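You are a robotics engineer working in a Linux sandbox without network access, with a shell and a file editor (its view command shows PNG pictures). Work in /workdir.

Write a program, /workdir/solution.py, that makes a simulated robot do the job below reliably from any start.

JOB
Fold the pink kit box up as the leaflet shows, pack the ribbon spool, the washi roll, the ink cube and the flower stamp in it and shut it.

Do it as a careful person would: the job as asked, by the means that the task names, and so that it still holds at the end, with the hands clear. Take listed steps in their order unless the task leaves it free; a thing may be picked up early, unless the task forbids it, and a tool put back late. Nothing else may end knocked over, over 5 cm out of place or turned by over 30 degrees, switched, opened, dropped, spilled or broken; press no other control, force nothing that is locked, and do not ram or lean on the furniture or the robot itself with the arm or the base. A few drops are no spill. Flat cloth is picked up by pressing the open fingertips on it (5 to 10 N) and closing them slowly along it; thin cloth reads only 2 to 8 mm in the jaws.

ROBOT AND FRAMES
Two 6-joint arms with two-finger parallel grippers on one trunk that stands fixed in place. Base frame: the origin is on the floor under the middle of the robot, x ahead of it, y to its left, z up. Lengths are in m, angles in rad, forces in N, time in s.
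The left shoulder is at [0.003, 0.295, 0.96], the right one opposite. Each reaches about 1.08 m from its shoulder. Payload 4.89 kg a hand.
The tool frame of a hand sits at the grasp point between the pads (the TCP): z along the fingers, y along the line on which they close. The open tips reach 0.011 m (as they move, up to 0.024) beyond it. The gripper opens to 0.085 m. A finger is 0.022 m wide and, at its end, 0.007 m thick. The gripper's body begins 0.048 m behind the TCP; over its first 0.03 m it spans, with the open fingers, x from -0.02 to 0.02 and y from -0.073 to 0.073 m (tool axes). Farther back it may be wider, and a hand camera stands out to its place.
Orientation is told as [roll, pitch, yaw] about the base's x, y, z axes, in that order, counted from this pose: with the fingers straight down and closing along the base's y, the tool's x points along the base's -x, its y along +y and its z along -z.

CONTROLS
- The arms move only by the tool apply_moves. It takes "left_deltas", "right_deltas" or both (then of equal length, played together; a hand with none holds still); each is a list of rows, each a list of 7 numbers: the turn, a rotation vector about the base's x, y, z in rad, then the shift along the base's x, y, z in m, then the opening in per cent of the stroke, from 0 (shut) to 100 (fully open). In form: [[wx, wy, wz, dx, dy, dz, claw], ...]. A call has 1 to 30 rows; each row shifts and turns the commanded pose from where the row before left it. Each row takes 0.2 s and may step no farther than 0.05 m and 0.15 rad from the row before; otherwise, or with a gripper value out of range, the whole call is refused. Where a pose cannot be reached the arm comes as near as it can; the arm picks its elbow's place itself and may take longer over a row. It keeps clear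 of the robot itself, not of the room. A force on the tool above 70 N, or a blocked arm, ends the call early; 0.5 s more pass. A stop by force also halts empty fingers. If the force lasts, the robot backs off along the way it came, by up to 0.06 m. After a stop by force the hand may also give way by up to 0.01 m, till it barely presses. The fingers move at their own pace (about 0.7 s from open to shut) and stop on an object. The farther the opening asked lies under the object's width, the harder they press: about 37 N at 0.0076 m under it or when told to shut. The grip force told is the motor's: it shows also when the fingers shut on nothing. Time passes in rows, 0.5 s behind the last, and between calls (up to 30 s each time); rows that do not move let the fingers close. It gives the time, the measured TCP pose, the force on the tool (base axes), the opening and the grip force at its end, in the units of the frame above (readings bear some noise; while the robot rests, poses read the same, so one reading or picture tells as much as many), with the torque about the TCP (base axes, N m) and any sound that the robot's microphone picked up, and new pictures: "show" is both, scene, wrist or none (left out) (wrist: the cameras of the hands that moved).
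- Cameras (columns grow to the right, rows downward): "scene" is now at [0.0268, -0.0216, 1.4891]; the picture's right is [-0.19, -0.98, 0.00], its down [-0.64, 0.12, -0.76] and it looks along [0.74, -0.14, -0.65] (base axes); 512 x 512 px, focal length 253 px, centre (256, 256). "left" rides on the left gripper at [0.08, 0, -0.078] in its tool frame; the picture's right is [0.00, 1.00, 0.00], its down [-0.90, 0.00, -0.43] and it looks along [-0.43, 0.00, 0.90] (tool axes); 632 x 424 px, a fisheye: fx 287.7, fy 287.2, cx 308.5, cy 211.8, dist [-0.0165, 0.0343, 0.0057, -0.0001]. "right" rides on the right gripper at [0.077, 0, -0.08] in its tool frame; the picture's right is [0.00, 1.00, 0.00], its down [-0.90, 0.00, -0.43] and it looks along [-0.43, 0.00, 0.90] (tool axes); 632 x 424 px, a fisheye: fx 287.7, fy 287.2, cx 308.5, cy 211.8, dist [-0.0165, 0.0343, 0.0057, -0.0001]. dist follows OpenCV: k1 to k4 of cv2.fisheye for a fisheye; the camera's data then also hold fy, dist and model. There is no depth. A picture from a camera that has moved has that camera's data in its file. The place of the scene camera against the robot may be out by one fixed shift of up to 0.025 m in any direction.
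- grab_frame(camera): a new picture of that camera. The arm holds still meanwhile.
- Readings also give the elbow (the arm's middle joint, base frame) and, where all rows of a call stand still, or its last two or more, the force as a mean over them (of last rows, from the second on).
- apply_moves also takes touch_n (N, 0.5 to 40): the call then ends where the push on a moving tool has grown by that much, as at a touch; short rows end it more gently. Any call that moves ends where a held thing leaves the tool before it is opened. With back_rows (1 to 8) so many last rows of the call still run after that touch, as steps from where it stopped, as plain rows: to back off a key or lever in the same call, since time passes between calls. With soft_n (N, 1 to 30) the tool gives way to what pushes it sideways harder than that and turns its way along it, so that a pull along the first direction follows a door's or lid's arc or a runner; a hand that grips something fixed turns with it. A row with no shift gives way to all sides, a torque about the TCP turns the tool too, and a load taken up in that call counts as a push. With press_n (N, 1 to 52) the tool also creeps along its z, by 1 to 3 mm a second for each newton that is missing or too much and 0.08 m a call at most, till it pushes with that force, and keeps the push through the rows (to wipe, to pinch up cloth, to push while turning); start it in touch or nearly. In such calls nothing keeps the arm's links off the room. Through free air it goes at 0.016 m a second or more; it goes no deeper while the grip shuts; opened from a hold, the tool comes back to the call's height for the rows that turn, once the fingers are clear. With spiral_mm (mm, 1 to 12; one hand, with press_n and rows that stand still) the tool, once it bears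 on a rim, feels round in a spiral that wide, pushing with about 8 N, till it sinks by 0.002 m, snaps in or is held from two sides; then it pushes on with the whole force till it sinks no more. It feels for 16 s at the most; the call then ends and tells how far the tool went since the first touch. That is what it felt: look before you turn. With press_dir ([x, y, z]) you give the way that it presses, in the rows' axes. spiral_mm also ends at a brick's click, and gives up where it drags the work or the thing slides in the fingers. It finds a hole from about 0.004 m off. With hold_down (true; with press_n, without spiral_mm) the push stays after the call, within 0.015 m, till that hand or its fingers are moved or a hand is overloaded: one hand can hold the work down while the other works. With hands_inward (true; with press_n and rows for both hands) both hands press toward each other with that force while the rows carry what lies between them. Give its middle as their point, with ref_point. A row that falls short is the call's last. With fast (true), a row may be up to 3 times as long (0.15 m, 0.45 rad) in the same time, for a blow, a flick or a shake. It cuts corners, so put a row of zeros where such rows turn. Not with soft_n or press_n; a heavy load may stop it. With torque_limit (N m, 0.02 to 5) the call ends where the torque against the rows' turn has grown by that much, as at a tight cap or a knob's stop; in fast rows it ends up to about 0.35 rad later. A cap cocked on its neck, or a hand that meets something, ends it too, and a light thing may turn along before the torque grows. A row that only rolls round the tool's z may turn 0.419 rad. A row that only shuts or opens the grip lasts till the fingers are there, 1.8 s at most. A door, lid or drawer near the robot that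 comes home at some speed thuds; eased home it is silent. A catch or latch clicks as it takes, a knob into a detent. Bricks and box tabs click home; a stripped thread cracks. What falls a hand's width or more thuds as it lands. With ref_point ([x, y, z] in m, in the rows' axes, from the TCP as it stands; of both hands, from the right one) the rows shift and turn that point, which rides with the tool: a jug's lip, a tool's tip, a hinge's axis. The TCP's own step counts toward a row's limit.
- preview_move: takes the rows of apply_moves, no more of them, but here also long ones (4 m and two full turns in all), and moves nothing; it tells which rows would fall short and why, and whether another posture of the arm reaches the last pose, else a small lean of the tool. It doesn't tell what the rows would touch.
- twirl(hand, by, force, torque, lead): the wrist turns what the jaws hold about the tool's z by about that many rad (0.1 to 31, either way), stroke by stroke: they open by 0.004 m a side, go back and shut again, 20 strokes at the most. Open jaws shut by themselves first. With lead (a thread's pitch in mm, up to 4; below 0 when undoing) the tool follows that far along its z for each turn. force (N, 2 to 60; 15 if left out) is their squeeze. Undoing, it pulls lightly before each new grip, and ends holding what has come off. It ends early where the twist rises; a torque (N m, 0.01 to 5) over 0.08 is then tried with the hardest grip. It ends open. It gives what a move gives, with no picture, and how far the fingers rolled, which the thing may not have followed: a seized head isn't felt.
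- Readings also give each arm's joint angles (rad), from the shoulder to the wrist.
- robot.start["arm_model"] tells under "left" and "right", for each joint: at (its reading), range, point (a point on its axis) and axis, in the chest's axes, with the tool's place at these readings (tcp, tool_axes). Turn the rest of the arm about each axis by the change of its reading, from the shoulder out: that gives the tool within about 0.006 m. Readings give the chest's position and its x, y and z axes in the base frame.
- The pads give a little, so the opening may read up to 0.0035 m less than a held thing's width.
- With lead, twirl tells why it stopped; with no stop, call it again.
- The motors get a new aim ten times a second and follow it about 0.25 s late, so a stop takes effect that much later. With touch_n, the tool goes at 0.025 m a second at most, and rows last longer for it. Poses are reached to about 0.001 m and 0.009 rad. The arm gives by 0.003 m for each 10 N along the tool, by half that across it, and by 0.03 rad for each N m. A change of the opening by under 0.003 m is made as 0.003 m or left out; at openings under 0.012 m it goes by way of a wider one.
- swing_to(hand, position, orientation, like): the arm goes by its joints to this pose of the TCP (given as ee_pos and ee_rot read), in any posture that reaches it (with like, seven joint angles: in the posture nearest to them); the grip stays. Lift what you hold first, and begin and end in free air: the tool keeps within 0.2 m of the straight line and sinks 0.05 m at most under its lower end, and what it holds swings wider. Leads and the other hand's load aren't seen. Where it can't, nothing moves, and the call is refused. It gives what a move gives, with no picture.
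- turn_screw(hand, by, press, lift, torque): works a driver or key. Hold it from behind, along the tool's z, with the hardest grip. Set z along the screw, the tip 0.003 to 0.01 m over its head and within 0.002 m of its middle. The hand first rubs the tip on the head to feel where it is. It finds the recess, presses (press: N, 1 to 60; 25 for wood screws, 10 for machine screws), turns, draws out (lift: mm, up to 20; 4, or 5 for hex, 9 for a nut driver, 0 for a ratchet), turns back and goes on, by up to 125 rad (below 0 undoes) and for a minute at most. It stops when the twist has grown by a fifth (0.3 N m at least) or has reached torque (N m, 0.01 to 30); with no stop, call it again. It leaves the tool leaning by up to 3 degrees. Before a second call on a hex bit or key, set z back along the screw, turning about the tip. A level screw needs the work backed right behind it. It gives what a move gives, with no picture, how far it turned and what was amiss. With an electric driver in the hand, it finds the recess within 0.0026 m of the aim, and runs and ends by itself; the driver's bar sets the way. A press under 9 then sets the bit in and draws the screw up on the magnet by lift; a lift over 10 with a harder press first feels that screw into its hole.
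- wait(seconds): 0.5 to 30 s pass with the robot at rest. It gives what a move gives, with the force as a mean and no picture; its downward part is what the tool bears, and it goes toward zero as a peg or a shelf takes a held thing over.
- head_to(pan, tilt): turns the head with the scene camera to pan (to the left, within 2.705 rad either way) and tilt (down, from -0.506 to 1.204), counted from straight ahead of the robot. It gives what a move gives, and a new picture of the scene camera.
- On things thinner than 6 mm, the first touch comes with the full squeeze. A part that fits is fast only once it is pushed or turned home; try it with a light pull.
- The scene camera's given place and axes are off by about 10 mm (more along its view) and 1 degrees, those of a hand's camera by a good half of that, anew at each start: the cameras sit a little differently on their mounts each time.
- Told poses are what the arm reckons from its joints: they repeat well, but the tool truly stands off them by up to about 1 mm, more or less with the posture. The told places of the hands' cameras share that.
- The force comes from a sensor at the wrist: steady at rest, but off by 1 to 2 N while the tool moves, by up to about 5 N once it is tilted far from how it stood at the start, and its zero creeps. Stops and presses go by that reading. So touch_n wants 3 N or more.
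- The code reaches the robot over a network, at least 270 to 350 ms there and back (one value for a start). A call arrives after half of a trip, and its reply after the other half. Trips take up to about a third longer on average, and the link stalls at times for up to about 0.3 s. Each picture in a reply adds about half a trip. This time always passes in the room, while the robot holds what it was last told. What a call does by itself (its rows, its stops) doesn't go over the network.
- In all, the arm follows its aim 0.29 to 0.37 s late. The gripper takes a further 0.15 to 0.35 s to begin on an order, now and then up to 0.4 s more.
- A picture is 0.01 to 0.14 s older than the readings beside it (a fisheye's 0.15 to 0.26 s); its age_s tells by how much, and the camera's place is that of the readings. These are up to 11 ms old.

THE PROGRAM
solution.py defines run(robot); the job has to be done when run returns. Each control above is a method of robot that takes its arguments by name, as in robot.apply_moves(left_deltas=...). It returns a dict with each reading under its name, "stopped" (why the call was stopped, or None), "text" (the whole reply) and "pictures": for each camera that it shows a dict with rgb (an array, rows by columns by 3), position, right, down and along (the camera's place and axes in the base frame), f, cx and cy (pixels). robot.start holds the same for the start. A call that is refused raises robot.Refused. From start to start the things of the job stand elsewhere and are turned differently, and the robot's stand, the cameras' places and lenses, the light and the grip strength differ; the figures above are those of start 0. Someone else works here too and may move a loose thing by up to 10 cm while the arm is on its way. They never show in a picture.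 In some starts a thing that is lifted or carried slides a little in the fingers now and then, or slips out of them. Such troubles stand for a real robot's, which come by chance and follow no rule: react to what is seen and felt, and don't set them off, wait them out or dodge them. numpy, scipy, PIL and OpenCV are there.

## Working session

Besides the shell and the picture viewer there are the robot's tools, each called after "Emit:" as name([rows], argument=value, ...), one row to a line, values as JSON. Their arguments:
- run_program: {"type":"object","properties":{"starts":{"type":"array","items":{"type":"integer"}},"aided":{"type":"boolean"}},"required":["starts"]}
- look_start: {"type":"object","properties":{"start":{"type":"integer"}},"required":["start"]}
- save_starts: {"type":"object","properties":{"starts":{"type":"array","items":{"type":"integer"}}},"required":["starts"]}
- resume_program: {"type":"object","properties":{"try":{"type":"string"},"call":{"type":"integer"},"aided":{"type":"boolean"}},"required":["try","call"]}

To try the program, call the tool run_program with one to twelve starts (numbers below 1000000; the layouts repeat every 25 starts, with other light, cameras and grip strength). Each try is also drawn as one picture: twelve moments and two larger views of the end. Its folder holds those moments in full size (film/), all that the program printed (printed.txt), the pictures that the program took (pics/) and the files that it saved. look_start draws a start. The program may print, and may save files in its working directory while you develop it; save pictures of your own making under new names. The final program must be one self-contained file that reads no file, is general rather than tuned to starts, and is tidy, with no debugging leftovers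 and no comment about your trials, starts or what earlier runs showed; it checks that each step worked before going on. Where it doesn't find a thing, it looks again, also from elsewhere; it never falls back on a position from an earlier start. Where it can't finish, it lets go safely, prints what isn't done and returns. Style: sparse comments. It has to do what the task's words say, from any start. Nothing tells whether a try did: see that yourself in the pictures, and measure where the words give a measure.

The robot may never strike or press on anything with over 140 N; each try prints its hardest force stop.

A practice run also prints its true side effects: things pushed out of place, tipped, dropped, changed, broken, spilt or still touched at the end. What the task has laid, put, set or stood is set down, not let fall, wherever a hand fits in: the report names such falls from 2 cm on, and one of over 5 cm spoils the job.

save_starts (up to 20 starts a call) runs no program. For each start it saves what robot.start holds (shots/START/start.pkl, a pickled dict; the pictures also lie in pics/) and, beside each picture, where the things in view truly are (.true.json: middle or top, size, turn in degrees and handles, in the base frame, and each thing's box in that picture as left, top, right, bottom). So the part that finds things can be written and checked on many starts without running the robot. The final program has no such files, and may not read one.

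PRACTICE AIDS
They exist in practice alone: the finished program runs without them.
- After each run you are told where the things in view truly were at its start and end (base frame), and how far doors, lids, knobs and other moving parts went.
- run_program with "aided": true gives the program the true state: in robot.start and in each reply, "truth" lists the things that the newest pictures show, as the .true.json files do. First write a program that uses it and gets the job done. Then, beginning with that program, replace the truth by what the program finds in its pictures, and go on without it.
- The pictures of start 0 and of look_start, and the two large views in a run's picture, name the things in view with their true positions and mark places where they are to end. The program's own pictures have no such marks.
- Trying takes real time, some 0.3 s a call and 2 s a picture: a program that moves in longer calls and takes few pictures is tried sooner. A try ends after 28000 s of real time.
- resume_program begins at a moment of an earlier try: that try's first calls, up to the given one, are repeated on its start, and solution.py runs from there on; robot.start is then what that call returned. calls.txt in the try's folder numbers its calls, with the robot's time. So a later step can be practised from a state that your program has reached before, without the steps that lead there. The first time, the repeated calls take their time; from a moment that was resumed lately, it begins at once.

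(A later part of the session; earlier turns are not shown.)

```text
truly, parts that move: pink kit box left back ear turns from 90 (shut) to 0 (open) degrees: 0 at the start, -12.2 to 148.5 on the way, 86.9 at the end; pink kit box left lid wing turns from 90 (shut) to 0 (open) degrees: 0 at the start, 0 to 0.3 on the way, 0.2 at the end; pink kit box left side turns from 90 (shut) to 0 (open) degrees: -0 at the start, -0 to 140.4 on the way, 83 at the end; pink kit box left front ear turns from 90 (shut) to 0 (open) degrees: -0 at the start, -12.2 to 149 on the way, 87.2 at the end; pink kit box back wall turns from 90 (shut) to 0 (open) degrees: -0 at the start, -0.5 to 2.2 on the way, 0.1 at the end; pink kit box lid turns from 90 (shut) to 0 (open) degrees: -0 at the start, -0.2 to 0.3 on the way, -0.1 at the end; pink kit box lid flap turns from 90 (shut) to 0 (open) degrees: 0 at the start, 0 to 0.1 on the way, 0 at the end; pink kit box front wall turns from 90 (shut) to 0 (open) degrees: -0 at the start, -8.1 to 86.7 on the way, 49.2 at the end
Stopped: it went wrong time and again. Not done: roll the front wall over and lock its tabs; fold a wing of the lid; fold a wing of the lid; fold the lid's flap; lift the lid off the table; raise the back wall; pack the goods; tuck the flap in and shut the lid.

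start 212: the program ran to its end; ended at 642 s after 213 calls; force stops 0; side effects: none; picture: runs/029_start212/film.png
truly, at the start (base frame, m): pink kit box middle [0.76, -0.028, 0.741], turned -8.0 degrees; ribbon spool middle [0.84, -0.351, 0.754], turned -171.0 degrees; pink kit box inside top [0.76, -0.027, 0.743], turned -8.0 degrees; washi roll middle [0.764, -0.359, 0.752], turned -171.0 degrees; ink cube middle [0.83, -0.266, 0.754], turned -176.0 degrees; flower stamp middle [0.757, -0.274, 0.754], turned -176.0 degrees; pink kit box left back ear middle [0.668, 0.075, 0.741], turned to 0.0 degrees (shut 90.0, open 0.0); pink kit box left side middle [0.655, -0.014, 0.741], turned to -0.0 degrees (shut 90.0, open 0.0); pink kit box left lid wing middle [0.69, 0.162, 0.741], turned to 0.0 degrees (shut 90.0, open 0.0); pink kit box back wall middle [0.772, 0.062, 0.741], turned to -0.0 degrees (shut 90.0, open 0.0); pink kit box left front ear middle [0.643, -0.106, 0.741], turned to -0.0 degrees (shut 90.0, open 0.0); pink kit box lid middle [0.784, 0.146, 0.741], turned to -0.0 degrees (shut 90.0, open 0.0); pink kit box front wall middle [0.748, -0.118, 0.741], turned to -0.0 degrees (shut 90.0, open 0.0); pink kit box wall top middle [0.744, -0.146, 0.741], turned to -0.0 degrees (shut 90.0, open 0.0); pink kit box lid flap middle [0.795, 0.226, 0.741], turned to 0.0 degrees (shut 90.0, open 0.0); pink kit box right back ear middle [0.877, 0.047, 0.741], turned to 0.0 degrees (shut 90.0, open 0.0)
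truly, at the end (base frame, m): pink kit box middle [0.695, 0.006, 0.741], turned -12.0 degrees; ribbon spool middle [0.84, -0.351, 0.754], turned -171.0 degrees; pink kit box inside top [0.695, 0.008, 0.743], turned -12.0 degrees; washi roll middle [0.764, -0.359, 0.752], turned -171.0 degrees; ink cube middle [0.83, -0.266, 0.754], turned -176.0 degrees; flower stamp middle [0.757, -0.274, 0.754], turned -176.0 degrees; pink kit box left lid wing middle [0.639, 0.201, 0.742], turned to 0.2 degrees (shut 90.0, open 0.0); pink kit box inner wall middle [0.676, -0.082, 0.807], turned to 1.1 degrees (shut 90.0, open 0.0); pink kit box wall top middle [0.675, -0.089, 0.781], turned to 54.5 degrees (shut 90.0, open 0.0); pink kit box left back ear middle [0.652, 0.082, 0.768], turned to 86.0 degrees (shut 90.0, open 0.0); pink kit box left front ear middle [0.628, -0.045, 0.769], turned to 88.0 degrees (shut 90.0, open 0.0); pink kit box lid flap middle [0.748, 0.258, 0.741], turned to 0.0 degrees (shut 90.0, open 0.0); pink kit box front wall middle [0.678, -0.074, 0.76], turned to 49.3 degrees (shut 90.0, open 0.0); pink kit box lid middle [0.731, 0.179, 0.742], turned to -0.1 degrees (shut 90.0, open 0.0); pink kit box left side middle [0.612, 0.024, 0.766], turned to 83.4 degrees (shut 90.0, open 0.0); pink kit box back wall middle [0.714, 0.095, 0.742], turned to 0.1 degrees (shut 90.0, open 0.0)
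truly, parts that move: pink kit box left back ear turns from 90 (shut) to 0 (open) degrees: 0 at the start, -13.4 to 147 on the way, 86 at the end; pink kit box left side turns from 90 (shut) to 0 (open) degrees: -0 at the start, -0 to 141 on the way, 83.4 at the end; pink kit box left lid wing turns from 90 (shut) to 0 (open) degrees: 0 at the start, 0 to 0.3 on the way, 0.2 at the end; pink kit box back wall turns from 90 (shut) to 0 (open) degrees: -0 at the start, -0.6 to 0.4 on the way, 0.1 at the end; pink kit box left front ear turns from 90 (shut) to 0 (open) degrees: -0 at the start, -13.4 to 150.1 on the way, 88 at the end; pink kit box lid turns from 90 (shut) to 0 (open) degrees: -0 at the start, -0.1 to 0.6 on the way, -0.1 at the end; pink kit box front wall turns from 90 (shut) to 0 (open) degrees: -0 at the start, -1.5 to 86 on the way, 49.3 at the end; pink kit box wall top turns from 90 (shut) to 0 (open) degrees: -0 at the start, -0.1 to 94.8 on the way, 54.5 at the end
Stopped: it went wrong time and again. Not done: roll the front wall over and lock its tabs; fold a wing of the lid; fold a wing of the lid; fold the lid's flap; lift the lid off the table; raise the back wall; pack the goods; tuck the flap in and shut the lid.

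start 216: the program ran to its end; ended at 919 s after 327 calls; force stops 0; side effects: none; picture: runs/029_start216/film.png
truly, at the start (base frame, m): pink kit box middle [0.744, -0.14, 0.741], turned -11.0 degrees; ribbon spool middle [0.822, -0.528, 0.754], turned -139.0 degrees; pink kit box inside top [0.744, -0.138, 0.743], turned -11.0 degrees; washi roll middle [0.763, -0.575, 0.752], turned -139.0 degrees; ink cube middle [0.769, -0.461, 0.754], turned -144.0 degrees; flower stamp middle [0.711, -0.507, 0.754], turned -144.0 degrees; pink kit box left back ear middle [0.658, -0.031, 0.741], turned to 0.0 degrees (shut 90.0, open 0.0); pink kit box left lid wing middle [0.686, 0.055, 0.741], turned to 0.0 degrees (shut 90.0, open 0.0); pink kit box left side middle [0.64, -0.119, 0.741], turned to -0.0 degrees (shut 90.0, open 0.0); goods tray middle [0.766, -0.518, 0.746], turned -142.0 degrees; pink kit box back wall middle [0.762, -0.051, 0.741], turned to -0.0 degrees (shut 90.0, open 0.0); pink kit box lid middle [0.779, 0.033, 0.741], turned to -0.0 degrees (shut 90.0, open 0.0); pink kit box left front ear middle [0.622, -0.21, 0.741], turned to -0.0 degrees (shut 90.0, open 0.0); pink kit box lid flap middle [0.795, 0.112, 0.741], turned to 0.0 degrees (shut 90.0, open 0.0)
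truly, at the end (base frame, m): pink kit box inside top [0.675, -0.021, 0.743], turned 0.0 degrees; pink kit box wall top middle [0.675, -0.086, 0.789], turned to 91.6 degrees (shut 90.0, open 0.0); pink kit box front wall middle [0.675, -0.09, 0.766], turned to 89.4 degrees (shut 90.0, open 0.0); pink kit box inner wall middle [0.675, -0.083, 0.766], turned to 87.5 degrees (shut 90.0, open 0.0); pink kit box lid flap middle [0.675, -0.078, 0.77], turned to 86.9 degrees (shut 90.0, open 0.0); pink kit box left side middle [0.594, -0.023, 0.766], turned to 89.5 degrees (shut 90.0, open 0.0); pink kit box left lid wing middle [0.598, -0.019, 0.772], turned to 90.1 degrees (shut 90.0, open 0.0); pink kit box back wall middle [0.675, 0.045, 0.766], turned to 87.4 degrees (shut 90.0, open 0.0); pink kit box lid middle [0.675, -0.016, 0.789], turned to 92.6 degrees (shut 90.0, open 0.0); pink kit box right lid wing middle [0.752, -0.019, 0.772], turned to 90.2 degrees (shut 90.0, open 0.0); pink kit box right side middle [0.757, -0.023, 0.766], turned to 89.5 degrees (shut 90.0, open 0.0); goods tray middle [0.766, -0.518, 0.746], turned -142.0 degrees
truly, parts that move: pink kit box left back ear turns from 90 (shut) to 0 (open) degrees: 0 at the start, -7.5 to 147.3 on the way, 89.4 at the end; pink kit box left lid wing turns from 90 (shut) to 0 (open) degrees: 0 at the start, 0 to 152.8 on the way, 90.1 at the end; pink kit box left side turns from 90 (shut) to 0 (open) degrees: -0 at the start, -0 to 138.2 on the way, 89.5 at the end; pink kit box back wall turns from 90 (shut) to 0 (open) degrees: -0 at the start, -0.3 to 90.5 on the way, 87.4 at the end; pink kit box lid turns from 90 (shut) to 0 (open) degrees: -0 at the start, -0.2 to 92.7 on the way, 92.6 at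 the end; pink kit box left front ear turns from 90 (shut) to 0 (open) degrees: -0 at the start, -7.5 to 147 on the way, 89.6 at the end; pink kit box lid flap turns from 90 (shut) to 0 (open) degrees: 0 at the start, 0 to 127.6 on the way, 86.9 at the end; pink kit box inner wall turns from 90 (shut) to 0 (open) degrees: 0 at the start, -1.6 to 109.1 on the way, 87.5 at the end

start 218: the program ran to its end; ended at 668 s after 217 calls; force stops 0; side effects: none; picture: runs/029_start218/film.png
truly, at the start (base frame, m): pink kit box middle [0.833, -0.022, 0.741], turned 35.0 degrees; ribbon spool middle [0.873, -0.342, 0.754], turned -129.0 degrees; pink kit box inside top [0.832, -0.021, 0.743], turned 35.0 degrees; washi roll middle [0.823, -0.399, 0.752], turned -129.0 degrees; ink cube middle [0.809, -0.285, 0.754], turned -134.0 degrees; flower stamp middle [0.76, -0.34, 0.754], turned -134.0 degrees; pink kit box left lid wing middle [0.652, 0.07, 0.741], turned to 0.0 degrees (shut 90.0, open 0.0); pink kit box left back ear middle [0.695, -0.009, 0.741], turned to 0.0 degrees (shut 90.0, open 0.0); pink kit box lid middle [0.731, 0.122, 0.741], turned to -0.0 degrees (shut 90.0, open 0.0); pink kit box lid flap middle [0.685, 0.188, 0.741], turned to 0.0 degrees (shut 90.0, open 0.0); pink kit box left side middle [0.747, -0.083, 0.741], turned to -0.0 degrees (shut 90.0, open 0.0); pink kit box back wall middle [0.781, 0.052, 0.741], turned to -0.0 degrees (shut 90.0, open 0.0); pink kit box right lid wing middle [0.807, 0.179, 0.741], turned to 0.0 degrees (shut 90.0, open 0.0); pink kit box left front ear middle [0.8, -0.158, 0.741], turned to -0.0 degrees (shut 90.0, open 0.0); pink kit box right back ear middle [0.867, 0.112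, 0.741], turned to 0.0 degrees (shut 90.0, open 0.0); goods tray middle [0.816, -0.342, 0.746], turned -132.0 degrees
truly, at the end (base frame, m): pink kit box middle [0.742, 0.013, 0.741], turned -12.0 degrees; ribbon spool middle [0.873, -0.342, 0.754], turned -129.0 degrees; pink kit box inside top [0.742, 0.015, 0.743], turned -12.0 degrees; washi roll middle [0.823, -0.399, 0.752], turned -129.0 degrees; ink cube middle [0.809, -0.285, 0.754], turned -134.0 degrees; flower stamp middle [0.76, -0.34, 0.754], turned -134.0 degrees; pink kit box left lid wing middle [0.687, 0.209, 0.742], turned to 0.2 degrees (shut 90.0, open 0.0); pink kit box inner wall middle [0.722, -0.074, 0.807], turned to 5.6 degrees (shut 90.0, open 0.0); pink kit box left back ear middle [0.699, 0.09, 0.769], turned to 85.9 degrees (shut 90.0, open 0.0); pink kit box wall top middle [0.721, -0.082, 0.781], turned to 53.7 degrees (shut 90.0, open 0.0); pink kit box left front ear middle [0.673, -0.038, 0.77], turned to 87.2 degrees (shut 90.0, open 0.0); pink kit box left side middle [0.658, 0.032, 0.765], turned to 81.3 degrees (shut 90.0, open 0.0); pink kit box lid flap middle [0.797, 0.265, 0.742], turned to 0.0 degrees (shut 90.0, open 0.0); pink kit box front wall middle [0.724, -0.067, 0.76], turned to 48.5 degrees (shut 90.0, open 0.0); pink kit box lid middle [0.78, 0.186, 0.742], turned to -0.1 degrees (shut 90.0, open 0.0); pink kit box back wall middle [0.761, 0.102, 0.742], turned to 0.0 degrees (shut 90.0, open 0.0)
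truly, parts that move: pink kit box left lid wing turns from 90 (shut) to 0 (open) degrees: 0 at the start, 0 to 0.3 on the way, 0.2 at the end; pink kit box left back ear turns from 90 (shut) to 0 (open) degrees: 0 at the start, -6.4 to 146.8 on the way, 85.9 at the end; pink kit box lid turns from 90 (shut) to 0 (open) degrees: -0 at the start, -0.2 to 4.7 on the way, -0.1 at the end; pink kit box lid flap turns from 90 (shut) to 0 (open) degrees: 0 at the start, 0 to 0.1 on the way, 0 at the end; pink kit box left side turns from 90 (shut) to 0 (open) degrees: -0 at the start, -0 to 137.6 on the way, 81.3 at the end; pink kit box back wall turns from 90 (shut) to 0 (open) degrees: -0 at the start, -6.4 to 0.4 on the way, 0 at the end; pink kit box right lid wing turns from 90 (shut) to 0 (open) degrees: 0 at the start, 0 to 0.2 on the way, 0.2 at the end; pink kit box left front ear turns from 90 (shut) to 0 (open) degrees: -0 at the start, -6.4 to 149 on the way, 87.2 at the end
Stopped: it went wrong time and again. Not done: roll the front wall over and lock its tabs; fold a wing of the lid; fold a wing of the lid; fold the lid's flap; lift the lid off the table; raise the back wall; pack the goods; tuck the flap in and shut the lid.

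start 219: the program ran to its end; ended at 576 s after 204 calls; force stops 0; side effects: none; picture: runs/029_start219/film.png
truly, at the start (base frame, m): pink kit box middle [0.769, 0.025, 0.741], turned -27.0 degrees; ribbon spool middle [0.847, -0.28, 0.754], turned -20.0 degrees; pink kit box inside top [0.77, 0.026, 0.743], turned -27.0 degrees; washi roll middle [0.917, -0.309, 0.752], turned -20.0 degrees; ink cube middle [0.814, -0.359, 0.754], turned -25.0 degrees; flower stamp middle [0.883, -0.388, 0.754], turned -25.0 degrees; pink kit box left side middle [0.675, 0.073, 0.741], turned to -0.0 degrees (shut 90.0, open 0.0); pink kit box left back ear middle [0.717, 0.153, 0.741], turned to 0.0 degrees (shut 90.0, open 0.0); pink kit box left front ear middle [0.633, -0.009, 0.741], turned to -0.0 degrees (shut 90.0, open 0.0); pink kit box left lid wing middle [0.767, 0.227, 0.741], turned to 0.0 degrees (shut 90.0, open 0.0); pink kit box back wall middle [0.811, 0.105, 0.741], turned to -0.0 degrees (shut 90.0, open 0.0); pink kit box front wall middle [0.727, -0.056, 0.741], turned to -0.0 degrees (shut 90.0, open 0.0); pink kit box wall top middle [0.714, -0.08, 0.741], turned to -0.0 degrees (shut 90.0, open 0.0); pink kit box lid middle [0.85, 0.181, 0.741], turned to 0.0 degrees (shut 90.0, open 0.0); pink kit box inner wall middle [0.702, -0.104, 0.741], turned to -0.0 degrees (shut 90.0, open 0.0); pink kit box lid flap middle [0.887, 0.253, 0.741], turned to 0.0 degrees (shut 90.0, open 0.0)
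truly, at the end (base frame, m): pink kit box middle [0.769, 0.028, 0.741], turned -29.0 degrees; ribbon spool middle [0.847, -0.28, 0.754], turned -20.0 degrees; pink kit box inside top [0.769, 0.029, 0.743], turned -29.0 degrees; washi roll middle [0.917, -0.309, 0.752], turned -20.0 degrees; ink cube middle [0.814, -0.359, 0.754], turned -25.0 degrees; flower stamp middle [0.883, -0.388, 0.754], turned -25.0 degrees; pink kit box left lid wing middle [0.773, 0.23, 0.742], turned to 0.2 degrees (shut 90.0, open 0.0); pink kit box inner wall middle [0.725, -0.05, 0.807], turned to 7.4 degrees (shut 90.0, open 0.0); pink kit box left side middle [0.695, 0.069, 0.765], turned to 82.8 degrees (shut 90.0, open 0.0); pink kit box wall top middle [0.721, -0.057, 0.781], turned to 52.2 degrees (shut 90.0, open 0.0); pink kit box left back ear middle [0.749, 0.112, 0.769], turned to 88.0 degrees (shut 90.0, open 0.0); pink kit box front wall middle [0.729, -0.044, 0.76], turned to 49.2 degrees (shut 90.0, open 0.0); pink kit box left front ear middle [0.689, -0.001, 0.769], turned to 88.3 degrees (shut 90.0, open 0.0); pink kit box right front ear middle [0.786, -0.056, 0.769], turned to 87.0 degrees (shut 90.0, open 0.0); pink kit box back wall middle [0.813, 0.107, 0.742], turned to 0.1 degrees (shut 90.0, open 0.0); goods tray middle [0.866, -0.334, 0.746], turned -22.0 degrees
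truly, parts that move: pink kit box left side turns from 90 (shut) to 0 (open) degrees: -0 at the start, -0 to 139.9 on the way, 82.8 at the end; pink kit box left back ear turns from 90 (shut) to 0 (open) degrees: 0 at the start, -11.2 to 150.4 on the way, 88 at the end; pink kit box left front ear turns from 90 (shut) to 0 (open) degrees: -0 at the start, -11.2 to 149.9 on the way, 88.3 at the end; pink kit box left lid wing turns from 90 (shut) to 0 (open) degrees: 0 at the start, 0 to 0.3 on the way, 0.2 at the end; pink kit box back wall turns from 90 (shut) to 0 (open) degrees: -0 at the start, -1.9 to 1.4 on the way, 0.1 at the end; pink kit box front wall turns from 90 (shut) to 0 (open) degrees: -0 at the start, -5.3 to 87 on the way, 49.2 at the end; pink kit box wall top turns from 90 (shut) to 0 (open) degrees: -0 at the start, -0.6 to 93.3 on the way, 52.2 at the end; pink kit box lid turns from 90 (shut) to 0 (open) degrees: 0 at the start, -0.1 to 1.4 on the way, -0.1 at the end
Stopped: it went wrong time and again. Not done: roll the front wall over and lock its tabs; fold a wing of the lid; fold a wing of the lid; fold the lid's flap; lift the lid off the table; raise the back wall; pack the goods; tuck the flap in and shut the lid.

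start 220: the program ran to its end; ended at 912 s after 333 calls; force stops 0; side effects: none; picture: runs/029_start220/film.png
truly, at the start (base frame, m): pink kit box middle [0.817, -0.006, 0.741], turned -15.0 degrees; ribbon spool middle [0.902, -0.388, 0.754], turned -133.0 degrees; pink kit box inside top [0.817, -0.004, 0.743], turned -15.0 degrees; washi roll middle [0.847, -0.441, 0.752], turned -133.0 degrees; ink cube middle [0.842, -0.326, 0.754], turned -139.0 degrees; flower stamp middle [0.789, -0.377, 0.754], turned -139.0 degrees; pink kit box left side middle [0.715, 0.022, 0.741], turned to -0.0 degrees (shut 90.0, open 0.0); pink kit box left back ear middle [0.739, 0.109, 0.741], turned to 0.0 degrees (shut 90.0, open 0.0); pink kit box left front ear middle [0.691, -0.067, 0.741], turned to -0.0 degrees (shut 90.0, open 0.0); pink kit box left lid wing middle [0.773, 0.192, 0.741], turned to 0.0 degrees (shut 90.0, open 0.0); pink kit box back wall middle [0.841, 0.082, 0.741], turned to -0.0 degrees (shut 90.0, open 0.0); pink kit box front wall middle [0.793, -0.094, 0.741], turned to -0.0 degrees (shut 90.0, open 0.0); pink kit box wall top middle [0.786, -0.12, 0.741], turned to -0.0 degrees (shut 90.0, open 0.0); pink kit box lid middle [0.863, 0.164, 0.741], turned to -0.0 degrees (shut 90.0, open 0.0); pink kit box inner wall middle [0.778, -0.146, 0.741], turned to 0.0 degrees (shut 90.0, open 0.0); pink kit box right side middle [0.919, -0.034, 0.741], turned to -0.0 degrees (shut 90.0, open 0.0)
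truly, at the end (base frame, m): pink kit box inside top [0.743, -0.012, 0.743], turned -14.0 degrees; pink kit box wall top middle [0.728, -0.075, 0.79], turned to 90.4 degrees (shut 90.0, open 0.0); pink kit box front wall middle [0.727, -0.078, 0.766], turned to 89.4 degrees (shut 90.0, open 0.0); pink kit box left lid wing middle [0.669, 0.009, 0.772], turned to 89.1 degrees (shut 90.0, open 0.0); pink kit box inner wall middle [0.729, -0.071, 0.766], turned to 88.7 degrees (shut 90.0, open 0.0); pink kit box lid flap middle [0.73, -0.067, 0.771], turned to 87.5 degrees (shut 90.0, open 0.0); pink kit box left side middle [0.663, 0.006, 0.766], turned to 89.5 degrees (shut 90.0, open 0.0); pink kit box back wall middle [0.759, 0.053, 0.766], turned to 87.3 degrees (shut 90.0, open 0.0); pink kit box lid middle [0.744, -0.006, 0.79], turned to 92.1 degrees (shut 90.0, open 0.0); goods tray middle [0.845, -0.383, 0.746], turned -136.0 degrees
truly, parts that move: pink kit box left side turns from 90 (shut) to 0 (open) degrees: -0 at the start, -0 to 140 on the way, 89.5 at the end; pink kit box left back ear turns from 90 (shut) to 0 (open) degrees: 0 at the start, -11.4 to 151.6 on the way, 89.4 at the end; pink kit box left front ear turns from 90 (shut) to 0 (open) degrees: -0 at the start, -11.5 to 148.7 on the way, 89.6 at the end; pink kit box left lid wing turns from 90 (shut) to 0 (open) degrees: 0 at the start, 0 to 150.8 on the way, 89.1 at the end; pink kit box back wall turns from 90 (shut) to 0 (open) degrees: -0 at the start, -0.7 to 90.5 on the way, 87.3 at the end; pink kit box front wall turns from 90 (shut) to 0 (open) degrees: -0 at the start, -9 to 90.5 on the way, 89.4 at the end; pink kit box wall top turns from 90 (shut) to 0 (open) degrees: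 -0 at the start, -0.3 to 97.2 on the way, 90.4 at the end; pink kit box lid turns from 90 (shut) to 0 (open) degrees: -0 at the start, -0.1 to 92.3 on the way, 92.1 at the end

start 221: the program ran to its end; ended at 927 s after 330 calls; force stops 0; side effects: none; picture: runs/029_start221/film.png
truly, at the start (base frame, m): pink kit box middle [0.757, -0.007, 0.741], turned -60.0 degrees; ribbon spool middle [0.802, -0.352, 0.754], turned -159.0 degrees; pink kit box inside top [0.759, -0.006, 0.743], turned -60.0 degrees; washi roll middle [0.73, -0.377, 0.752], turned -159.0 degrees; ink cube middle [0.774, -0.271, 0.754], turned -164.0 degrees; flower stamp middle [0.704, -0.295, 0.754], turned -164.0 degrees; pink kit box left front ear middle [0.625, 0.039, 0.741], turned to -0.0 degrees (shut 90.0, open 0.0); pink kit box left side middle [0.705, 0.085, 0.741], turned to -0.0 degrees (shut 90.0, open 0.0); pink kit box front wall middle [0.678, -0.052, 0.741], turned to -0.0 degrees (shut 90.0, open 0.0); pink kit box wall top middle [0.655, -0.065, 0.741], turned to -0.0 degrees (shut 90.0, open 0.0); pink kit box inner wall middle [0.631, -0.079, 0.741], turned to -0.0 degrees (shut 90.0, open 0.0); pink kit box left back ear middle [0.783, 0.129, 0.741], turned to 0.0 degrees (shut 90.0, open 0.0); pink kit box back wall middle [0.836, 0.038, 0.741], turned to -0.0 degrees (shut 90.0, open 0.0); pink kit box right front ear middle [0.729, -0.144, 0.741], turned to -0.0 degrees (shut 90.0, open 0.0); pink kit box right side middle [0.809, -0.099, 0.741], turned to -0.0 degrees (shut 90.0, open 0.0); goods tray middle [0.752, -0.324, 0.746], turned -161.0 degrees
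truly, at the end (base frame, m): pink kit box inside top [0.671, -0.013, 0.743], turned -1.0 degrees; pink kit box wall top middle [0.67, -0.078, 0.79], turned to 89.5 degrees (shut 90.0, open 0.0); pink kit box front wall middle [0.67, -0.081, 0.766], turned to 89.4 degrees (shut 90.0, open 0.0); pink kit box inner wall middle [0.671, -0.074, 0.766], turned to 89.7 degrees (shut 90.0, open 0.0); pink kit box lid flap middle [0.671, -0.071, 0.764], turned to 88.2 degrees (shut 90.0, open 0.0); pink kit box back wall middle [0.672, 0.052, 0.766], turned to 90.5 degrees (shut 90.0, open 0.0); pink kit box left side middle [0.59, -0.014, 0.766], turned to 89.4 degrees (shut 90.0, open 0.0); goods tray middle [0.752, -0.324, 0.746], turned -161.0 degrees; pink kit box left lid wing middle [0.594, -0.011, 0.769], turned to 87.8 degrees (shut 90.0, open 0.0); pink kit box lid middle [0.671, -0.01, 0.787], turned to 92.0 degrees (shut 90.0, open 0.0); pink kit box right side middle [0.753, -0.015, 0.766], turned to 89.4 degrees (shut 90.0, open 0.0)
truly, parts that move: pink kit box left front ear turns from 90 (shut) to 0 (open) degrees: -0 at the start, -7.7 to 151.9 on the way, 89.6 at the end; pink kit box left side turns from 90 (shut) to 0 (open) degrees: -0 at the start, -0 to 138.2 on the way, 89.4 at the end; pink kit box front wall turns from 90 (shut) to 0 (open) degrees: -0 at the start, -1.7 to 91.7 on the way, 89.4 at the end; pink kit box wall top turns from 90 (shut) to 0 (open) degrees: -0 at the start, -0.6 to 97.9 on the way, 89.5 at the end; pink kit box inner wall turns from 90 (shut) to 0 (open) degrees: -0 at the start, -1.6 to 108.7 on the way, 89.7 at the end; pink kit box left back ear turns from 90 (shut) to 0 (open) degrees: 0 at the start, -7.7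 to 148.6 on the way, 90 at the end; pink kit box back wall turns from 90 (shut) to 0 (open) degrees: -0 at the start, -7.1 to 90.5 on the way, 90.5 at the end; pink kit box right front ear turns from 90 (shut) to 0 (open) degrees: -0 at the start, -8.4 to 147 on the way, 89.6 at the end

start 222: the program ran to its end; ended at 963 s after 354 calls; force stops 0; side effects: none; picture: runs/029_start222/film.png
truly, at the start (base frame, m): pink kit box middle [0.804, 0.008, 0.741], turned 36.0 degrees; ribbon spool middle [0.868, -0.304, 0.754], turned -51.0 degrees; pink kit box inside top [0.803, 0.01, 0.743], turned 36.0 degrees; washi roll middle [0.913, -0.364, 0.752], turned -51.0 degrees; ink cube middle [0.799, -0.355, 0.754], turned -56.0 degrees; flower stamp middle [0.843, -0.415, 0.754], turned -56.0 degrees; goods tray middle [0.856, -0.36, 0.746], turned -53.0 degrees; pink kit box lid flap middle [0.651, 0.216, 0.741], turned to 0.0 degrees (shut 90.0, open 0.0); pink kit box left lid wing middle [0.621, 0.097, 0.741], turned to 0.0 degrees (shut 90.0, open 0.0); pink kit box lid middle [0.699, 0.15, 0.741], turned to -0.0 degrees (shut 90.0, open 0.0); pink kit box left back ear middle [0.665, 0.019, 0.741], turned to 0.0 degrees (shut 90.0, open 0.0); pink kit box back wall middle [0.75, 0.082, 0.741], turned to -0.0 degrees (shut 90.0, open 0.0); pink kit box right lid wing middle [0.774, 0.209, 0.741], turned to 0.0 degrees (shut 90.0, open 0.0); pink kit box left front ear middle [0.773, -0.128, 0.741], turned to -0.0 degrees (shut 90.0, open 0.0); pink kit box right back ear middle [0.835, 0.144, 0.741], turned to 0.0 degrees (shut 90.0, open 0.0); pink kit box left side middle [0.719, -0.054, 0.741], turned to -0.0 degrees (shut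 90.0, open 0.0)
truly, at the end (base frame, m): pink kit box inside top [0.694, 0.005, 0.743], turned -12.0 degrees; pink kit box wall top middle [0.68, -0.059, 0.79], turned to 89.7 degrees (shut 90.0, open 0.0); pink kit box left lid wing middle [0.619, 0.024, 0.772], turned to 89.4 degrees (shut 90.0, open 0.0); pink kit box front wall middle [0.679, -0.062, 0.766], turned to 89.4 degrees (shut 90.0, open 0.0); pink kit box left side middle [0.614, 0.021, 0.766], turned to 89.5 degrees (shut 90.0, open 0.0); pink kit box inner wall middle [0.681, -0.055, 0.766], turned to 89.4 degrees (shut 90.0, open 0.0); pink kit box lid flap middle [0.682, -0.051, 0.771], turned to 87.5 degrees (shut 90.0, open 0.0); pink kit box back wall middle [0.708, 0.07, 0.766], turned to 87.3 degrees (shut 90.0, open 0.0); pink kit box lid middle [0.695, 0.01, 0.79], turned to 92.1 degrees (shut 90.0, open 0.0); pink kit box right lid wing middle [0.77, -0.009, 0.772], turned to 89.6 degrees (shut 90.0, open 0.0); pink kit box right side middle [0.773, -0.014, 0.766], turned to 89.5 degrees (shut 90.0, open 0.0); goods tray middle [0.856, -0.36, 0.746], turned -53.0 degrees
truly, parts that move: pink kit box lid flap turns from 90 (shut) to 0 (open) degrees: 0 at the start, 0 to 130.9 on the way, 87.5 at the end; pink kit box left lid wing turns from 90 (shut) to 0 (open) degrees: 0 at the start, 0 to 151.9 on the way, 89.4 at the end; pink kit box lid turns from 90 (shut) to 0 (open) degrees: -0 at the start, -0.1 to 92.3 on the way, 92.1 at the end; pink kit box left back ear turns from 90 (shut) to 0 (open) degrees: 0 at the start, -11.9 to 145.8 on the way, 89.4 at the end; pink kit box back wall turns from 90 (shut) to 0 (open) degrees: -0 at the start, -0.4 to 90.5 on the way, 87.3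 at the end; pink kit box right lid wing turns from 90 (shut) to 0 (open) degrees: 0 at the start, 0 to 151.6 on the way, 89.6 at the end; pink kit box left front ear turns from 90 (shut) to 0 (open) degrees: -0 at the start, -11.9 to 147.4 on the way, 89.6 at the end; pink kit box right back ear turns from 90 (shut) to 0 (open) degrees: 0 at the start, -9 to 147.5 on the way, 89.4 at the end

start 224: the program ran to its end; ended at 705 s after 229 calls; force stops 0; side effects: none; picture: runs/029_start224/film.png
truly, at the start (base frame, m): pink kit box middle [0.831, -0.104, 0.741], turned 7.0 degrees; ribbon spool middle [0.756, -0.358, 0.754], turned -70.0 degrees; pink kit box inside top [0.831, -0.102, 0.743], turned 7.0 degrees; washi roll middle [0.778, -0.431, 0.752], turned -70.0 degrees; ink cube middle [0.674, -0.383, 0.754], turned -76.0 degrees; flower stamp middle [0.696, -0.454, 0.754], turned -76.0 degrees; pink kit box left lid wing middle [0.715, 0.062, 0.741], turned to 0.0 degrees (shut 90.0, open 0.0); pink kit box left back ear middle [0.715, -0.027, 0.741], turned to 0.0 degrees (shut 90.0, open 0.0); pink kit box lid middle [0.81, 0.071, 0.741], turned to -0.0 degrees (shut 90.0, open 0.0); pink kit box lid flap middle [0.8, 0.151, 0.741], turned to 0.0 degrees (shut 90.0, open 0.0); pink kit box left side middle [0.726, -0.117, 0.741], turned to -0.0 degrees (shut 90.0, open 0.0); pink kit box back wall middle [0.82, -0.014, 0.741], turned to -0.0 degrees (shut 90.0, open 0.0); goods tray middle [0.726, -0.407, 0.746], turned -73.0 degrees; pink kit box left front ear middle [0.737, -0.208, 0.741], turned to -0.0 degrees (shut 90.0, open 0.0); pink kit box right lid wing middle [0.904, 0.085, 0.741], turned to 0.0 degrees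 (shut 90.0, open 0.0); pink kit box right back ear middle [0.925, -0.002, 0.741], turned to 0.0 degrees (shut 90.0, open 0.0)
truly, at the end (base frame, m): pink kit box middle [0.693, -0.011, 0.741], turned -13.0 degrees; ribbon spool middle [0.756, -0.358, 0.754], turned -70.0 degrees; pink kit box inside top [0.694, -0.01, 0.743], turned -13.0 degrees; washi roll middle [0.778, -0.431, 0.752], turned -70.0 degrees; ink cube middle [0.674, -0.383, 0.754], turned -76.0 degrees; flower stamp middle [0.696, -0.454, 0.754], turned -76.0 degrees; pink kit box left lid wing middle [0.64, 0.184, 0.742], turned to 0.2 degrees (shut 90.0, open 0.0); pink kit box inner wall middle [0.674, -0.1, 0.806], turned to 8.9 degrees (shut 90.0, open 0.0); pink kit box wall top middle [0.672, -0.108, 0.78], turned to 53.0 degrees (shut 90.0, open 0.0); pink kit box left front ear middle [0.625, -0.062, 0.769], turned to 87.4 degrees (shut 90.0, open 0.0); pink kit box left back ear middle [0.651, 0.064, 0.769], turned to 86.7 degrees (shut 90.0, open 0.0); pink kit box front wall middle [0.675, -0.092, 0.759], turned to 47.0 degrees (shut 90.0, open 0.0); pink kit box lid flap middle [0.749, 0.24, 0.742], turned to 0.0 degrees (shut 90.0, open 0.0); goods tray middle [0.726, -0.407, 0.746], turned -73.0 degrees; pink kit box lid middle [0.732, 0.161, 0.742], turned to -0.1 degrees (shut 90.0, open 0.0); pink kit box left side middle [0.611, 0.007, 0.765], turned to 82.9 degrees (shut 90.0, open 0.0)
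truly, parts that move: pink kit box left lid wing turns from 90 (shut) to 0 (open) degrees: 0 at the start, 0 to 0.3 on the way, 0.2 at the end; pink kit box left back ear turns from 90 (shut) to 0 (open) degrees: 0 at the start, -11.8 to 148.1 on the way, 86.7 at the end; pink kit box lid turns from 90 (shut) to 0 (open) degrees: -0 at the start, -0.2 to 5.9 on the way, -0.1 at the end; pink kit box lid flap turns from 90 (shut) to 0 (open) degrees: 0 at the start, 0 to 0.1 on the way, 0 at the end; pink kit box left side turns from 90 (shut) to 0 (open) degrees: -0 at the start, -0 to 140.2 on the way, 82.9 at the end; pink kit box back wall turns from 90 (shut) to 0 (open) degrees: -0 at the start, -7.9 to 0.2 on the way, 0.1 at the end; pink kit box left front ear turns from 90 (shut) to 0 (open) degrees: -0 at the start, -11.8 to 149 on the way, 87.4 at the end; pink kit box right lid wing turns from 90 (shut) to 0 (open) degrees: 0 at the start, 0 to 0.3 on the way, 0.2 at the end
Stopped: it went wrong time and again. Not done: roll the front wall over and lock its tabs; fold a wing of the lid; fold a wing of the lid; fold the lid's flap; lift the lid off the table; raise the back wall; pack the goods; tuck the flap in and shut the lid.

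start 240: the program ran to its end; ended at 961 s after 341 calls; force stops 0; side effects: none; picture: runs/029_start240/film.png
truly, at the start (base frame, m): pink kit box middle [0.816, -0.147, 0.741], turned 107.0 degrees; ribbon spool middle [0.863, -0.494, 0.754], turned -179.0 degrees; pink kit box inside top [0.815, -0.147, 0.743], turned 107.0 degrees; washi roll middle [0.787, -0.491, 0.752], turned -179.0 degrees; ink cube middle [0.866, -0.408, 0.754], turned 176.0 degrees; flower stamp middle [0.792, -0.405, 0.754], turned 176.0 degrees; pink kit box right lid wing middle [0.617, -0.107, 0.741], turned to 0.0 degrees (shut 90.0, open 0.0); pink kit box right back ear middle [0.7, -0.071, 0.741], turned to 0.0 degrees (shut 90.0, open 0.0); pink kit box lid middle [0.647, -0.197, 0.741], turned to -0.0 degrees (shut 90.0, open 0.0); pink kit box lid flap middle [0.57, -0.22, 0.741], turned to -0.0 degrees (shut 90.0, open 0.0); pink kit box back wall middle [0.729, -0.172, 0.741], turned to -0.0 degrees (shut 90.0, open 0.0); pink kit box right side middle [0.786, -0.045, 0.741], turned to -0.0 degrees (shut 90.0, open 0.0); pink kit box left lid wing middle [0.672, -0.289, 0.741], turned to 0.0 degrees (shut 90.0, open 0.0)
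truly, at the end (base frame, m): pink kit box middle [0.695, 0.018, 0.741], turned -169.0 degrees; washi roll middle [0.724, -0.001, 0.751], turned -163.0 degrees; ink cube middle [0.663, 0.035, 0.753], turned -168.0 degrees; flower stamp middle [0.671, -0.009, 0.753], turned 101.0 degrees; pink kit box wall top middle [0.683, 0.081, 0.79], turned to 90.2 degrees (shut 90.0, open 0.0); pink kit box right back ear middle [0.654, -0.055, 0.766], turned to 89.4 degrees (shut 90.0, open 0.0); pink kit box front wall middle [0.682, 0.084, 0.766], turned to 89.4 degrees (shut 90.0, open 0.0); pink kit box inner wall middle [0.683, 0.077, 0.766], turned to 89.0 degrees (shut 90.0, open 0.0); pink kit box lid flap middle [0.684, 0.073, 0.771], turned to 87.4 degrees (shut 90.0, open 0.0); pink kit box right lid wing middle [0.621, -0.001, 0.772], turned to 90.9 degrees (shut 90.0, open 0.0); pink kit box right side middle [0.615, 0.002, 0.766], turned to 89.5 degrees (shut 90.0, open 0.0); pink kit box back wall middle [0.709, -0.048, 0.766], turned to 87.3 degrees (shut 90.0, open 0.0); pink kit box lid middle [0.697, 0.011, 0.79], turned to 92.2 degrees (shut 90.0, open 0.0); pink kit box left back ear middle [0.761, -0.033, 0.766], turned to 89.4 degrees (shut 90.0, open 0.0); pink kit box left lid wing middle [0.772, 0.03, 0.772], turned to 89.3 degrees (shut 90.0, open 0.0); pink kit box left side middle [0.775, 0.035, 0.766], turned to 89.5 degrees (shut 90.0, open 0.0)
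truly, parts that move: pink kit box right lid wing turns from 90 (shut) to 0 (open) degrees: 0 at the start, 0 to 154 on the way, 90.9 at the end; pink kit box right back ear turns from 90 (shut) to 0 (open) degrees: 0 at the start, -4.8 to 149.1 on the way, 89.4 at the end; pink kit box lid turns from 90 (shut) to 0 (open) degrees: -0 at the start, -0.2 to 92.3 on the way, 92.2 at the end; pink kit box lid flap turns from 90 (shut) to 0 (open) degrees: -0 at the start, -0 to 131.1 on the way, 87.4 at the end; pink kit box back wall turns from 90 (shut) to 0 (open) degrees: -0 at the start, -3 to 90.5 on the way, 87.3 at the end; pink kit box right side turns from 90 (shut) to 0 (open) degrees: -0 at the start, -0 to 136.9 on the way, 89.5 at the end; pink kit box left lid wing turns from 90 (shut) to 0 (open) degrees: 0 at the start, 0 to 154.5 on the way, 89.3 at the end; pink kit box left back ear turns from 90 (shut) to 0 (open) degrees: 0 at the start, -8.5 to 149.6 on the way, 89.4 at the end
```

```bash
cd /workdir; for r in runs/029_start2*; do echo == $r; awk '/lift the front/{f=1} /roll the front/{n++} f&&n>1{exit} /fold a wing/{exit} f' $r/log.txt | grep -E 'roll the| arc|open|pinch |pressed| down|SETB|locate|STOP' | sed -E 's/ +/ /g; s/\[ /[/g; s/\. / /g; s/\.\]/]/g; s/Lbe=[0-9]+ Lfe.*Rs=[0-9]+//; s/locate.*err/loc err/; s/ z-?[0-9.]+ doubt.*true/ true/; s/the front wall over and lock its tabs//;s/array//' | cut -c1-110; done
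```

```text
== runs/029_start211
 #121 t373 r arc tcp[-0 -83 100] e[-0.2 0.2 -0 ] F[0.8 -3.1 1.5] w60.5/1 | 
 #125 loc err[-0.5 1.1] -0.1 true fr=28  top=25
== t381 roll  right 0.0082 ((0, 25, 2.8), ([1.05, 0.55, -0.7 ]))
 #131 t401 r open tcp[-0 -56 82] e[-0.2 0.3 0.4] F[-0.1 0.9 3.2] w32.5/1 | 
SETBACK the inner wall does not go down
 #136 loc err[1 0.2] 0.2 true fr=49 in=8  top=47
== runs/029_start212
 #117 t364 r arc tcp[1 -83 99] e[0.8 -0.8 -0.5] F[-0.4 -3 0.2] w61.2/2 | 
 #121 loc err[0.2 1.3] 0.1 true fr=27  top=26
== t372 roll  right 0.0082 ((0, 25, 2.8), ([1.05, 0.55, -0.7 ]))
 #127 t389 r open tcp[-0 -55 83] e[-0.1 0.8 0.9] F[-1.1 0.4 2.6] w32.4/0 | 
SETBACK the inner wall does not go down
 #132 loc err[0.5 0.7] -0.1 true fr=49 in=1  top=47
== runs/029_start216
 #116 t347 r arc tcp[0 -81 99] e[0.2 -0.2 -0.3] F[0 -0.2 -0.4] w59.8/0 | 
 #120 loc err[-0.7 -1 ] 0.5 true  top=4
 #126 t378 r arc tcp[-0 -81 99] e[-0.3 -0.9 -0.2] F[0.2 -3.2 0.8] w60.9/2 | 
 #130 loc err[-1.3 -0 ] 0.4 true fr=35  top=18
== t385 roll  right 0.0082 ((0, 25, 2.8), ([1.05, 0.55, -0.7 ]))
 #136 t402 r open tcp[1 -55 82] e[0.8 0.7 0.5] F[-0.3 0.3 4.1] w32.5/1 | 
 #137 t406 r down tcp[1 -54 28] e[0.8 0.3 -0.6] F[-0.4 2.2 1.2] w32.9/1 | 
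 #140 STOP stopped in row 3 (right hand): the held thing left the tool; the commanded pose is now the measured
 #143 t415 r pinch tcp[0 -63 29] e[0.3 -0.2 0.2] F[2.2 -0.4 1.7] w9.1/29 | fr=90 in=109  top=72 box [1 0 2] -0
 #145 t422 r pressed tcp[0 -63 75] e[0.1 0.7 15.3] F[-6.2 -1.1 31.5] w0.0/19 | 
 #148 loc err[-0.5 -0.6] 0.5 true fr=89 in=90  top=89
== runs/029_start218
 #121 t378 r arc tcp[0 -82 99] e[0.3 -0.6 0.4] F[1.7 -2.1 1.8] w60.8/2 | 
 #125 loc err[-0.5 1.9] -0.5 true fr=28  top=26
== t385 roll  right 0.0082 ((0, 25, 2.8), ([2.09, 0.55, 0.7 ]))
 #131 t406 r open tcp[0 -55 83] e[0.1 0.9 0.9] F[0.2 0.8 3.1] w32.3/1 | 
SETBACK the inner wall does not go down
 #136 loc err[-0.7 1.5] -0.4 true fr=48 in=4  top=46
== runs/029_start219
 #113 t344 r arc tcp[0 -84 101] e[0.3 -0.8 0.6] F[0.9 -3.6 2.1] w60.4/1 | 
 #117 loc err[-0.9 0.1] -0.2 true fr=28  top=26
== t351 roll  right 0.0082 ((0, 25, 2.8), ([1.05, 0.55, -0.7 ]))
 #124 t375 r open tcp[1 -54 82] e[1.5 1.9 0.2] F[0.1 0.6 4.1] w32.5/0 | 
SETBACK the inner wall does not go down
 #130 loc err[-0.4 -0.2] 0.0 true fr=49 in=7  top=43
== runs/029_start220
 #123 t379 r arc tcp[-0 -82 99] e[-0 -0.5 -0.3] F[1.5 -3 1.7] w60.8/2 | 
 #127 loc err[-0.8 2.2] 0.4 true fr=28  top=26
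== t387 roll  right 0.0082 ((0, 25, 2.8), ([1.05, 0.55, -0.7 ]))
 #133 t409 r open tcp[-0 -55 82] e[-0.5 0.6 0.7] F[0.2 0.4 3.3] w32.3/0 | 
 #134 t413 r down tcp[-0 -53 29] e[-0.1 0.8 0.4] F[0.3 -0 3.3] w33.2/2 | 
 #139 t420 r pinch tcp[-0 -65 29] e[-0.3 -1.5 0.4] F[-2.8 -4.2 1.6] w9.2/24 | fr=90 in=110  top=71 box [1 -2 -
 #141 t427 r pressed tcp[-0 -62 74] e[-0.1 1.5 14.9] F[-4.2 -1.5 29.9] w0.0/20 | 
 #144 loc err[-0.2 0.9] 0.4 true fr=89 in=89  top=90
== runs/029_start221
 #119 t348 r arc tcp[1 -81 98] e[0.6 1.2 -1.1] F[-0.6 -0.3 -0.9] w60.3/0 | 
 #123 loc err[-0.8 -0.7] 0.3 true  top=6
 #129 t376 r arc tcp[0 -82 99] e[0.2 -1 -0.6] F[-0.9 -3.6 0.5] w61.2/2 | 
 #133 loc err[-0.9 0.8] 0.3 true fr=36  top=17
== t383 roll  right 0.0082 ((0, 25, 2.8), ([2.09, 0.55, 0.7 ]))
 #139 t404 r open tcp[0 -55 83] e[0.3 0.6 1.5] F[0.4 -1.2 3.2] w31.6/0 | 
 #140 t408 r down tcp[0 -53 27] e[0 1.4 -0.7] F[0.7 2.4 1 ] w32.3/2 | 
 #141 STOP stopped in row 3 (right hand): the held thing left the tool; the commanded pose is now the measured
 #143 STOP stopped in row 3 (right hand): the held thing left the tool; the commanded pose is now the measured
 #147 t420 r pinch tcp[-0 -64 32] e[-0.1 -0.4 2.9] F[0.7 -1 7 ] w9.2/17 | fr=90 in=109  top=72 box [1 -1 1] -0
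 #149 t428 r pressed tcp[-0 -62 74] e[-0 1 15.2] F[-1.8 -6.9 29.4] w0.0/13 | 
 #152 loc err[-0.4 -0.4] 0.3 true fr=89 in=90  top=90
== runs/029_start222
 #143 t425 r arc tcp[-0 -82 99] e[-0.2 0.2 -0.5] F[0 -0.1 0.5] w60.1/0 | 
 #147 loc err[-0.3 -1 ] -0.1 true  top=5
 #153 t452 r arc tcp[0 -82 99] e[0.4 -0.4 -0 ] F[0.9 -2.7 1.2] w60.5/1 | 
 #157 loc err[-0.6 0.3] -0.2 true fr=30  top=23
== t459 roll  right 0.0082 ((0, 25, 2.8), ([2.09, 0.55, 0.7 ]))
 #163 t480 r open tcp[0 -56 83] e[0.4 0.5 1.2] F[0.5 0.1 3.8] w32.5/0 | 
 #164 t484 r down tcp[1 -54 28] e[0.5 0.2 -0.2] F[1.1 2.3 2.6] w32.9/2 | 
 #169 t491 r pinch tcp[0 -65 29] e[0.4 -1.3 0.1] F[-3 -4.5 3.4] w9.3/21 | fr=90 in=109  top=71 box [1 -0 1] 0 
 #171 t498 r pressed tcp[1 -62 75] e[0.5 1 15.3] F[-8 -2.8 32.6] w0.0/15 | 
 #174 loc err[-2 -1.6] -0.2 true fr=89 in=89  top=90
== runs/029_start224
SETBACK the box has been moved
 #120 loc err[-1.3 0.7] 0.4 true 
 #130 t410 r arc tcp[1 -84 99] e[0.6 -0.7 -0.6] F[0.3 -3.7 2.2] w60.5/2 | 
 #134 loc err[-1 1.5] 0.5 true fr=28  top=26
== t417 roll  right 0.0082 ((0, 25, 2.8), ([2.09, 0.55, 0.7 ]))
 #140 t433 r open tcp[0 -56 83] e[0.4 0.1 1.4] F[-0.3 -0.1 3.7] w32.5/1 | 
SETBACK the inner wall does not go down
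 #145 loc err[-1.2 1 ] 0.5 true fr=47 in=1  top=48
== runs/029_start226
 #133 t396 r arc tcp[-0 -82 100] e[-0.1 -0.3 -0.1] F[0 -3 1.1] w60.5/2 | 
 #137 loc err[0.4 2.6] 0.2 true fr=27  top=26
== t404 roll  right 0.0082 ((0, 25, 2.8), ([1.05, 0.55, -0.7 ]))
 #143 t424 r open tcp[-0 -55 82] e[-0.3 0.6 0.6] F[0.6 1.1 1.4] w32.3/1 | 
SETBACK the inner wall does not go down
 #149 loc err[1.3 1.1] 0.4 true fr=50 in=5  top=45
 #149 loc err[1.3 1.1] 0.4 true fr=50 in=5  top=45
 #152 loc err[-1.1 -0.6] 0.3 true fr=50 in=5  top=45
== runs/029_start232
SETBACK the box has been moved
 #122 loc err[-0.8 1.6] -0.4 true 
 #132 t393 l arc tcp[0 -83 99] e[0.2 -0 -0.3] F[0 0 0.1] w60.4/0 | 
 #136 loc err[0 0.2] -0.3 true 
 #143 t421 l arc tcp[-1 -83 99] e[-0.9 -0.6 -0.1] F[0.6 -2.7 1.1] w61.2/2 | 
 #147 loc err[0.1 1.9] -0.3 true fr=29  top=23
== t428 roll  left 0.0043 ((0, 45, 2.8), ([0.52, 0.55, 3.14]))
 #153 t449 l open tcp[-0 -55 82] e[-0.3 0.8 0.2] F[-0.1 -0 3.1] w32.0/0 | 
 #154 t452 l down tcp[-0 -53 28] e[-0.1 0.7 0.1] F[0.4 -0.4 3.5] w33.5/3 | 
 #155 STOP stopped in row 3 (left hand): the held thing left the tool; the commanded pose is now the measured 
 #160 t463 l pinch tcp[-0 -65 28] e[-0.1 -2.1 -0.4] F[1.3 -7.9 2.7] w9.2/19 | fr=90 in=109  top=72 box [-0 -2 
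 #162 t471 l pressed tcp[0 -61 74] e[0.1 2.1 14.5] F[4.8 -2.8 40.8] w0.0/12 | 
 #165 loc err[0.1 1.8] -0.1 true fr=89 in=85  top=94
== runs/029_start240
 #141 t439 l arc tcp[-0 -82 99] e[-0.5 -0.3 -0.2] F[0.6 0.1 -0.9] w59.6/0 | 
 #145 loc err[-0.1 -0.5] -0.3 true  top=4
 #152 t467 l arc tcp[-0 -81 99] e[-0.2 -0.7 0.2] F[0.3 -2.4 0.3] w60.5/2 | 
 #156 loc err[0 0.6] -0.3 true fr=36  top=16
== t474 roll  left 0.0082 ((0, 25, 2.8), ([1.05, 0.55, -0.7 ]))
 #162 t495 l open tcp[0 -55 82] e[0.1 0.8 0.8] F[1.1 0.6 2.6] w31.9/1 | 
 #163 t498 l down tcp[-0 -53 28] e[-0 0.6 -0.2] F[0.1 2.6 1.1] w32.3/1 | 
 #165 STOP stopped in row 3 (left hand): the held thing left the tool; the commanded pose is now the measured 
 #166 STOP stopped in row 1 (left hand): the held thing left the tool; the commanded pose is now the measured 
 #168 STOP stopped in row 3 (left hand): the held thing left the tool; the commanded pose is now the measured 
 #171 t510 l pinch tcp[0 -63 29] e[0.2 -0.1 -0.2] F[2.8 -1.9 -0.7] w9.2/26 | fr=90 in=109  top=71 box [-0 -1 1
 #173 t517 l pressed tcp[0 -61 74] e[0.3 2.2 14.7] F[8.4 -2.2 30.9] w0.0/31 | 
 #176 loc err[-0.5 0 ] -0.5 true fr=89 in=89  top=90
```

```bash
cd /workdir && sed -n '130,135p' runs/029_start211/calls.txt | cut -c1-260; echo; awk '/roll the front/{n++} n==2||n==3' runs/029_start211/log.txt | cut -c1-170 | head; ls runs/029_start211/
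```

```text
130 399.2 s apply_moves
131 400.8 s apply_moves
132 402.9 s apply_moves
133 405.7 s apply_moves
134 407.2 s apply_moves
135 409.5 s apply_moves

== t410 roll the front wall over and lock its tabs right 0.0032 ((0, 25, 2.8), array([2.09, 0.55, 0.7 ]))
  #139 confirm left [0.694 0.007] -12.8 err[ 1.2 -0.2] 0.2 z-0.1 doubt 1.2 apart 0.5 discord 0.15 n43
  #141 t425 l hold tcp[-4. 30. 28.] e[0. 0. 0.] F[ 3.2 -5.3 26.9] w0.0/26 | 
  #142 confirm left [0.694 0.007] -12.9 err[0.6 0.1] 0.1 z-0.1 doubt 1.1 apart 0.5 discord 0.20 n34
  #148 t440 r open tcp[ -0. -56.  83.] e[-0.2  0.1  1.2] F[0.5 1.5 2.8] w32.5/1 | 
SETBACK the inner wall does not go down
  #153 locate right [0.694 0.008] -12.7 err[0.7 1. ] 0.3 z-0.1 doubt 0.9 discord 0.03 [684 188 118 194 192  16] n162 fit Ls=82 Rs=82 Lfe=86 Rfe=86 Lbe=86 Rbe=86 front=29 
CK 153
== t449 roll the front wall over and lock its tabs right 0.0032 ((0, 25, 2.8), array([2.09, 0.55, 0.7 ]))
  #157 confirm left [0.694 0.007] -12.8 err[1.  0.5] 0.2 z-0.1 doubt 1.1 apart 0.8 discord 0.16 n44
calls.txt
ck_026.pkl
ck_042.pkl
ck_053.pkl
ck_070.pkl
ck_083.pkl
ck_090.pkl
ck_103.pkl
ck_110.pkl
ck_125.pkl
ck_136.pkl
ck_153.pkl
ck_172.pkl
ck_191.pkl
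ck_210.pkl
film
film.png
log.txt
pics
printed.txt
solution.py
v
```

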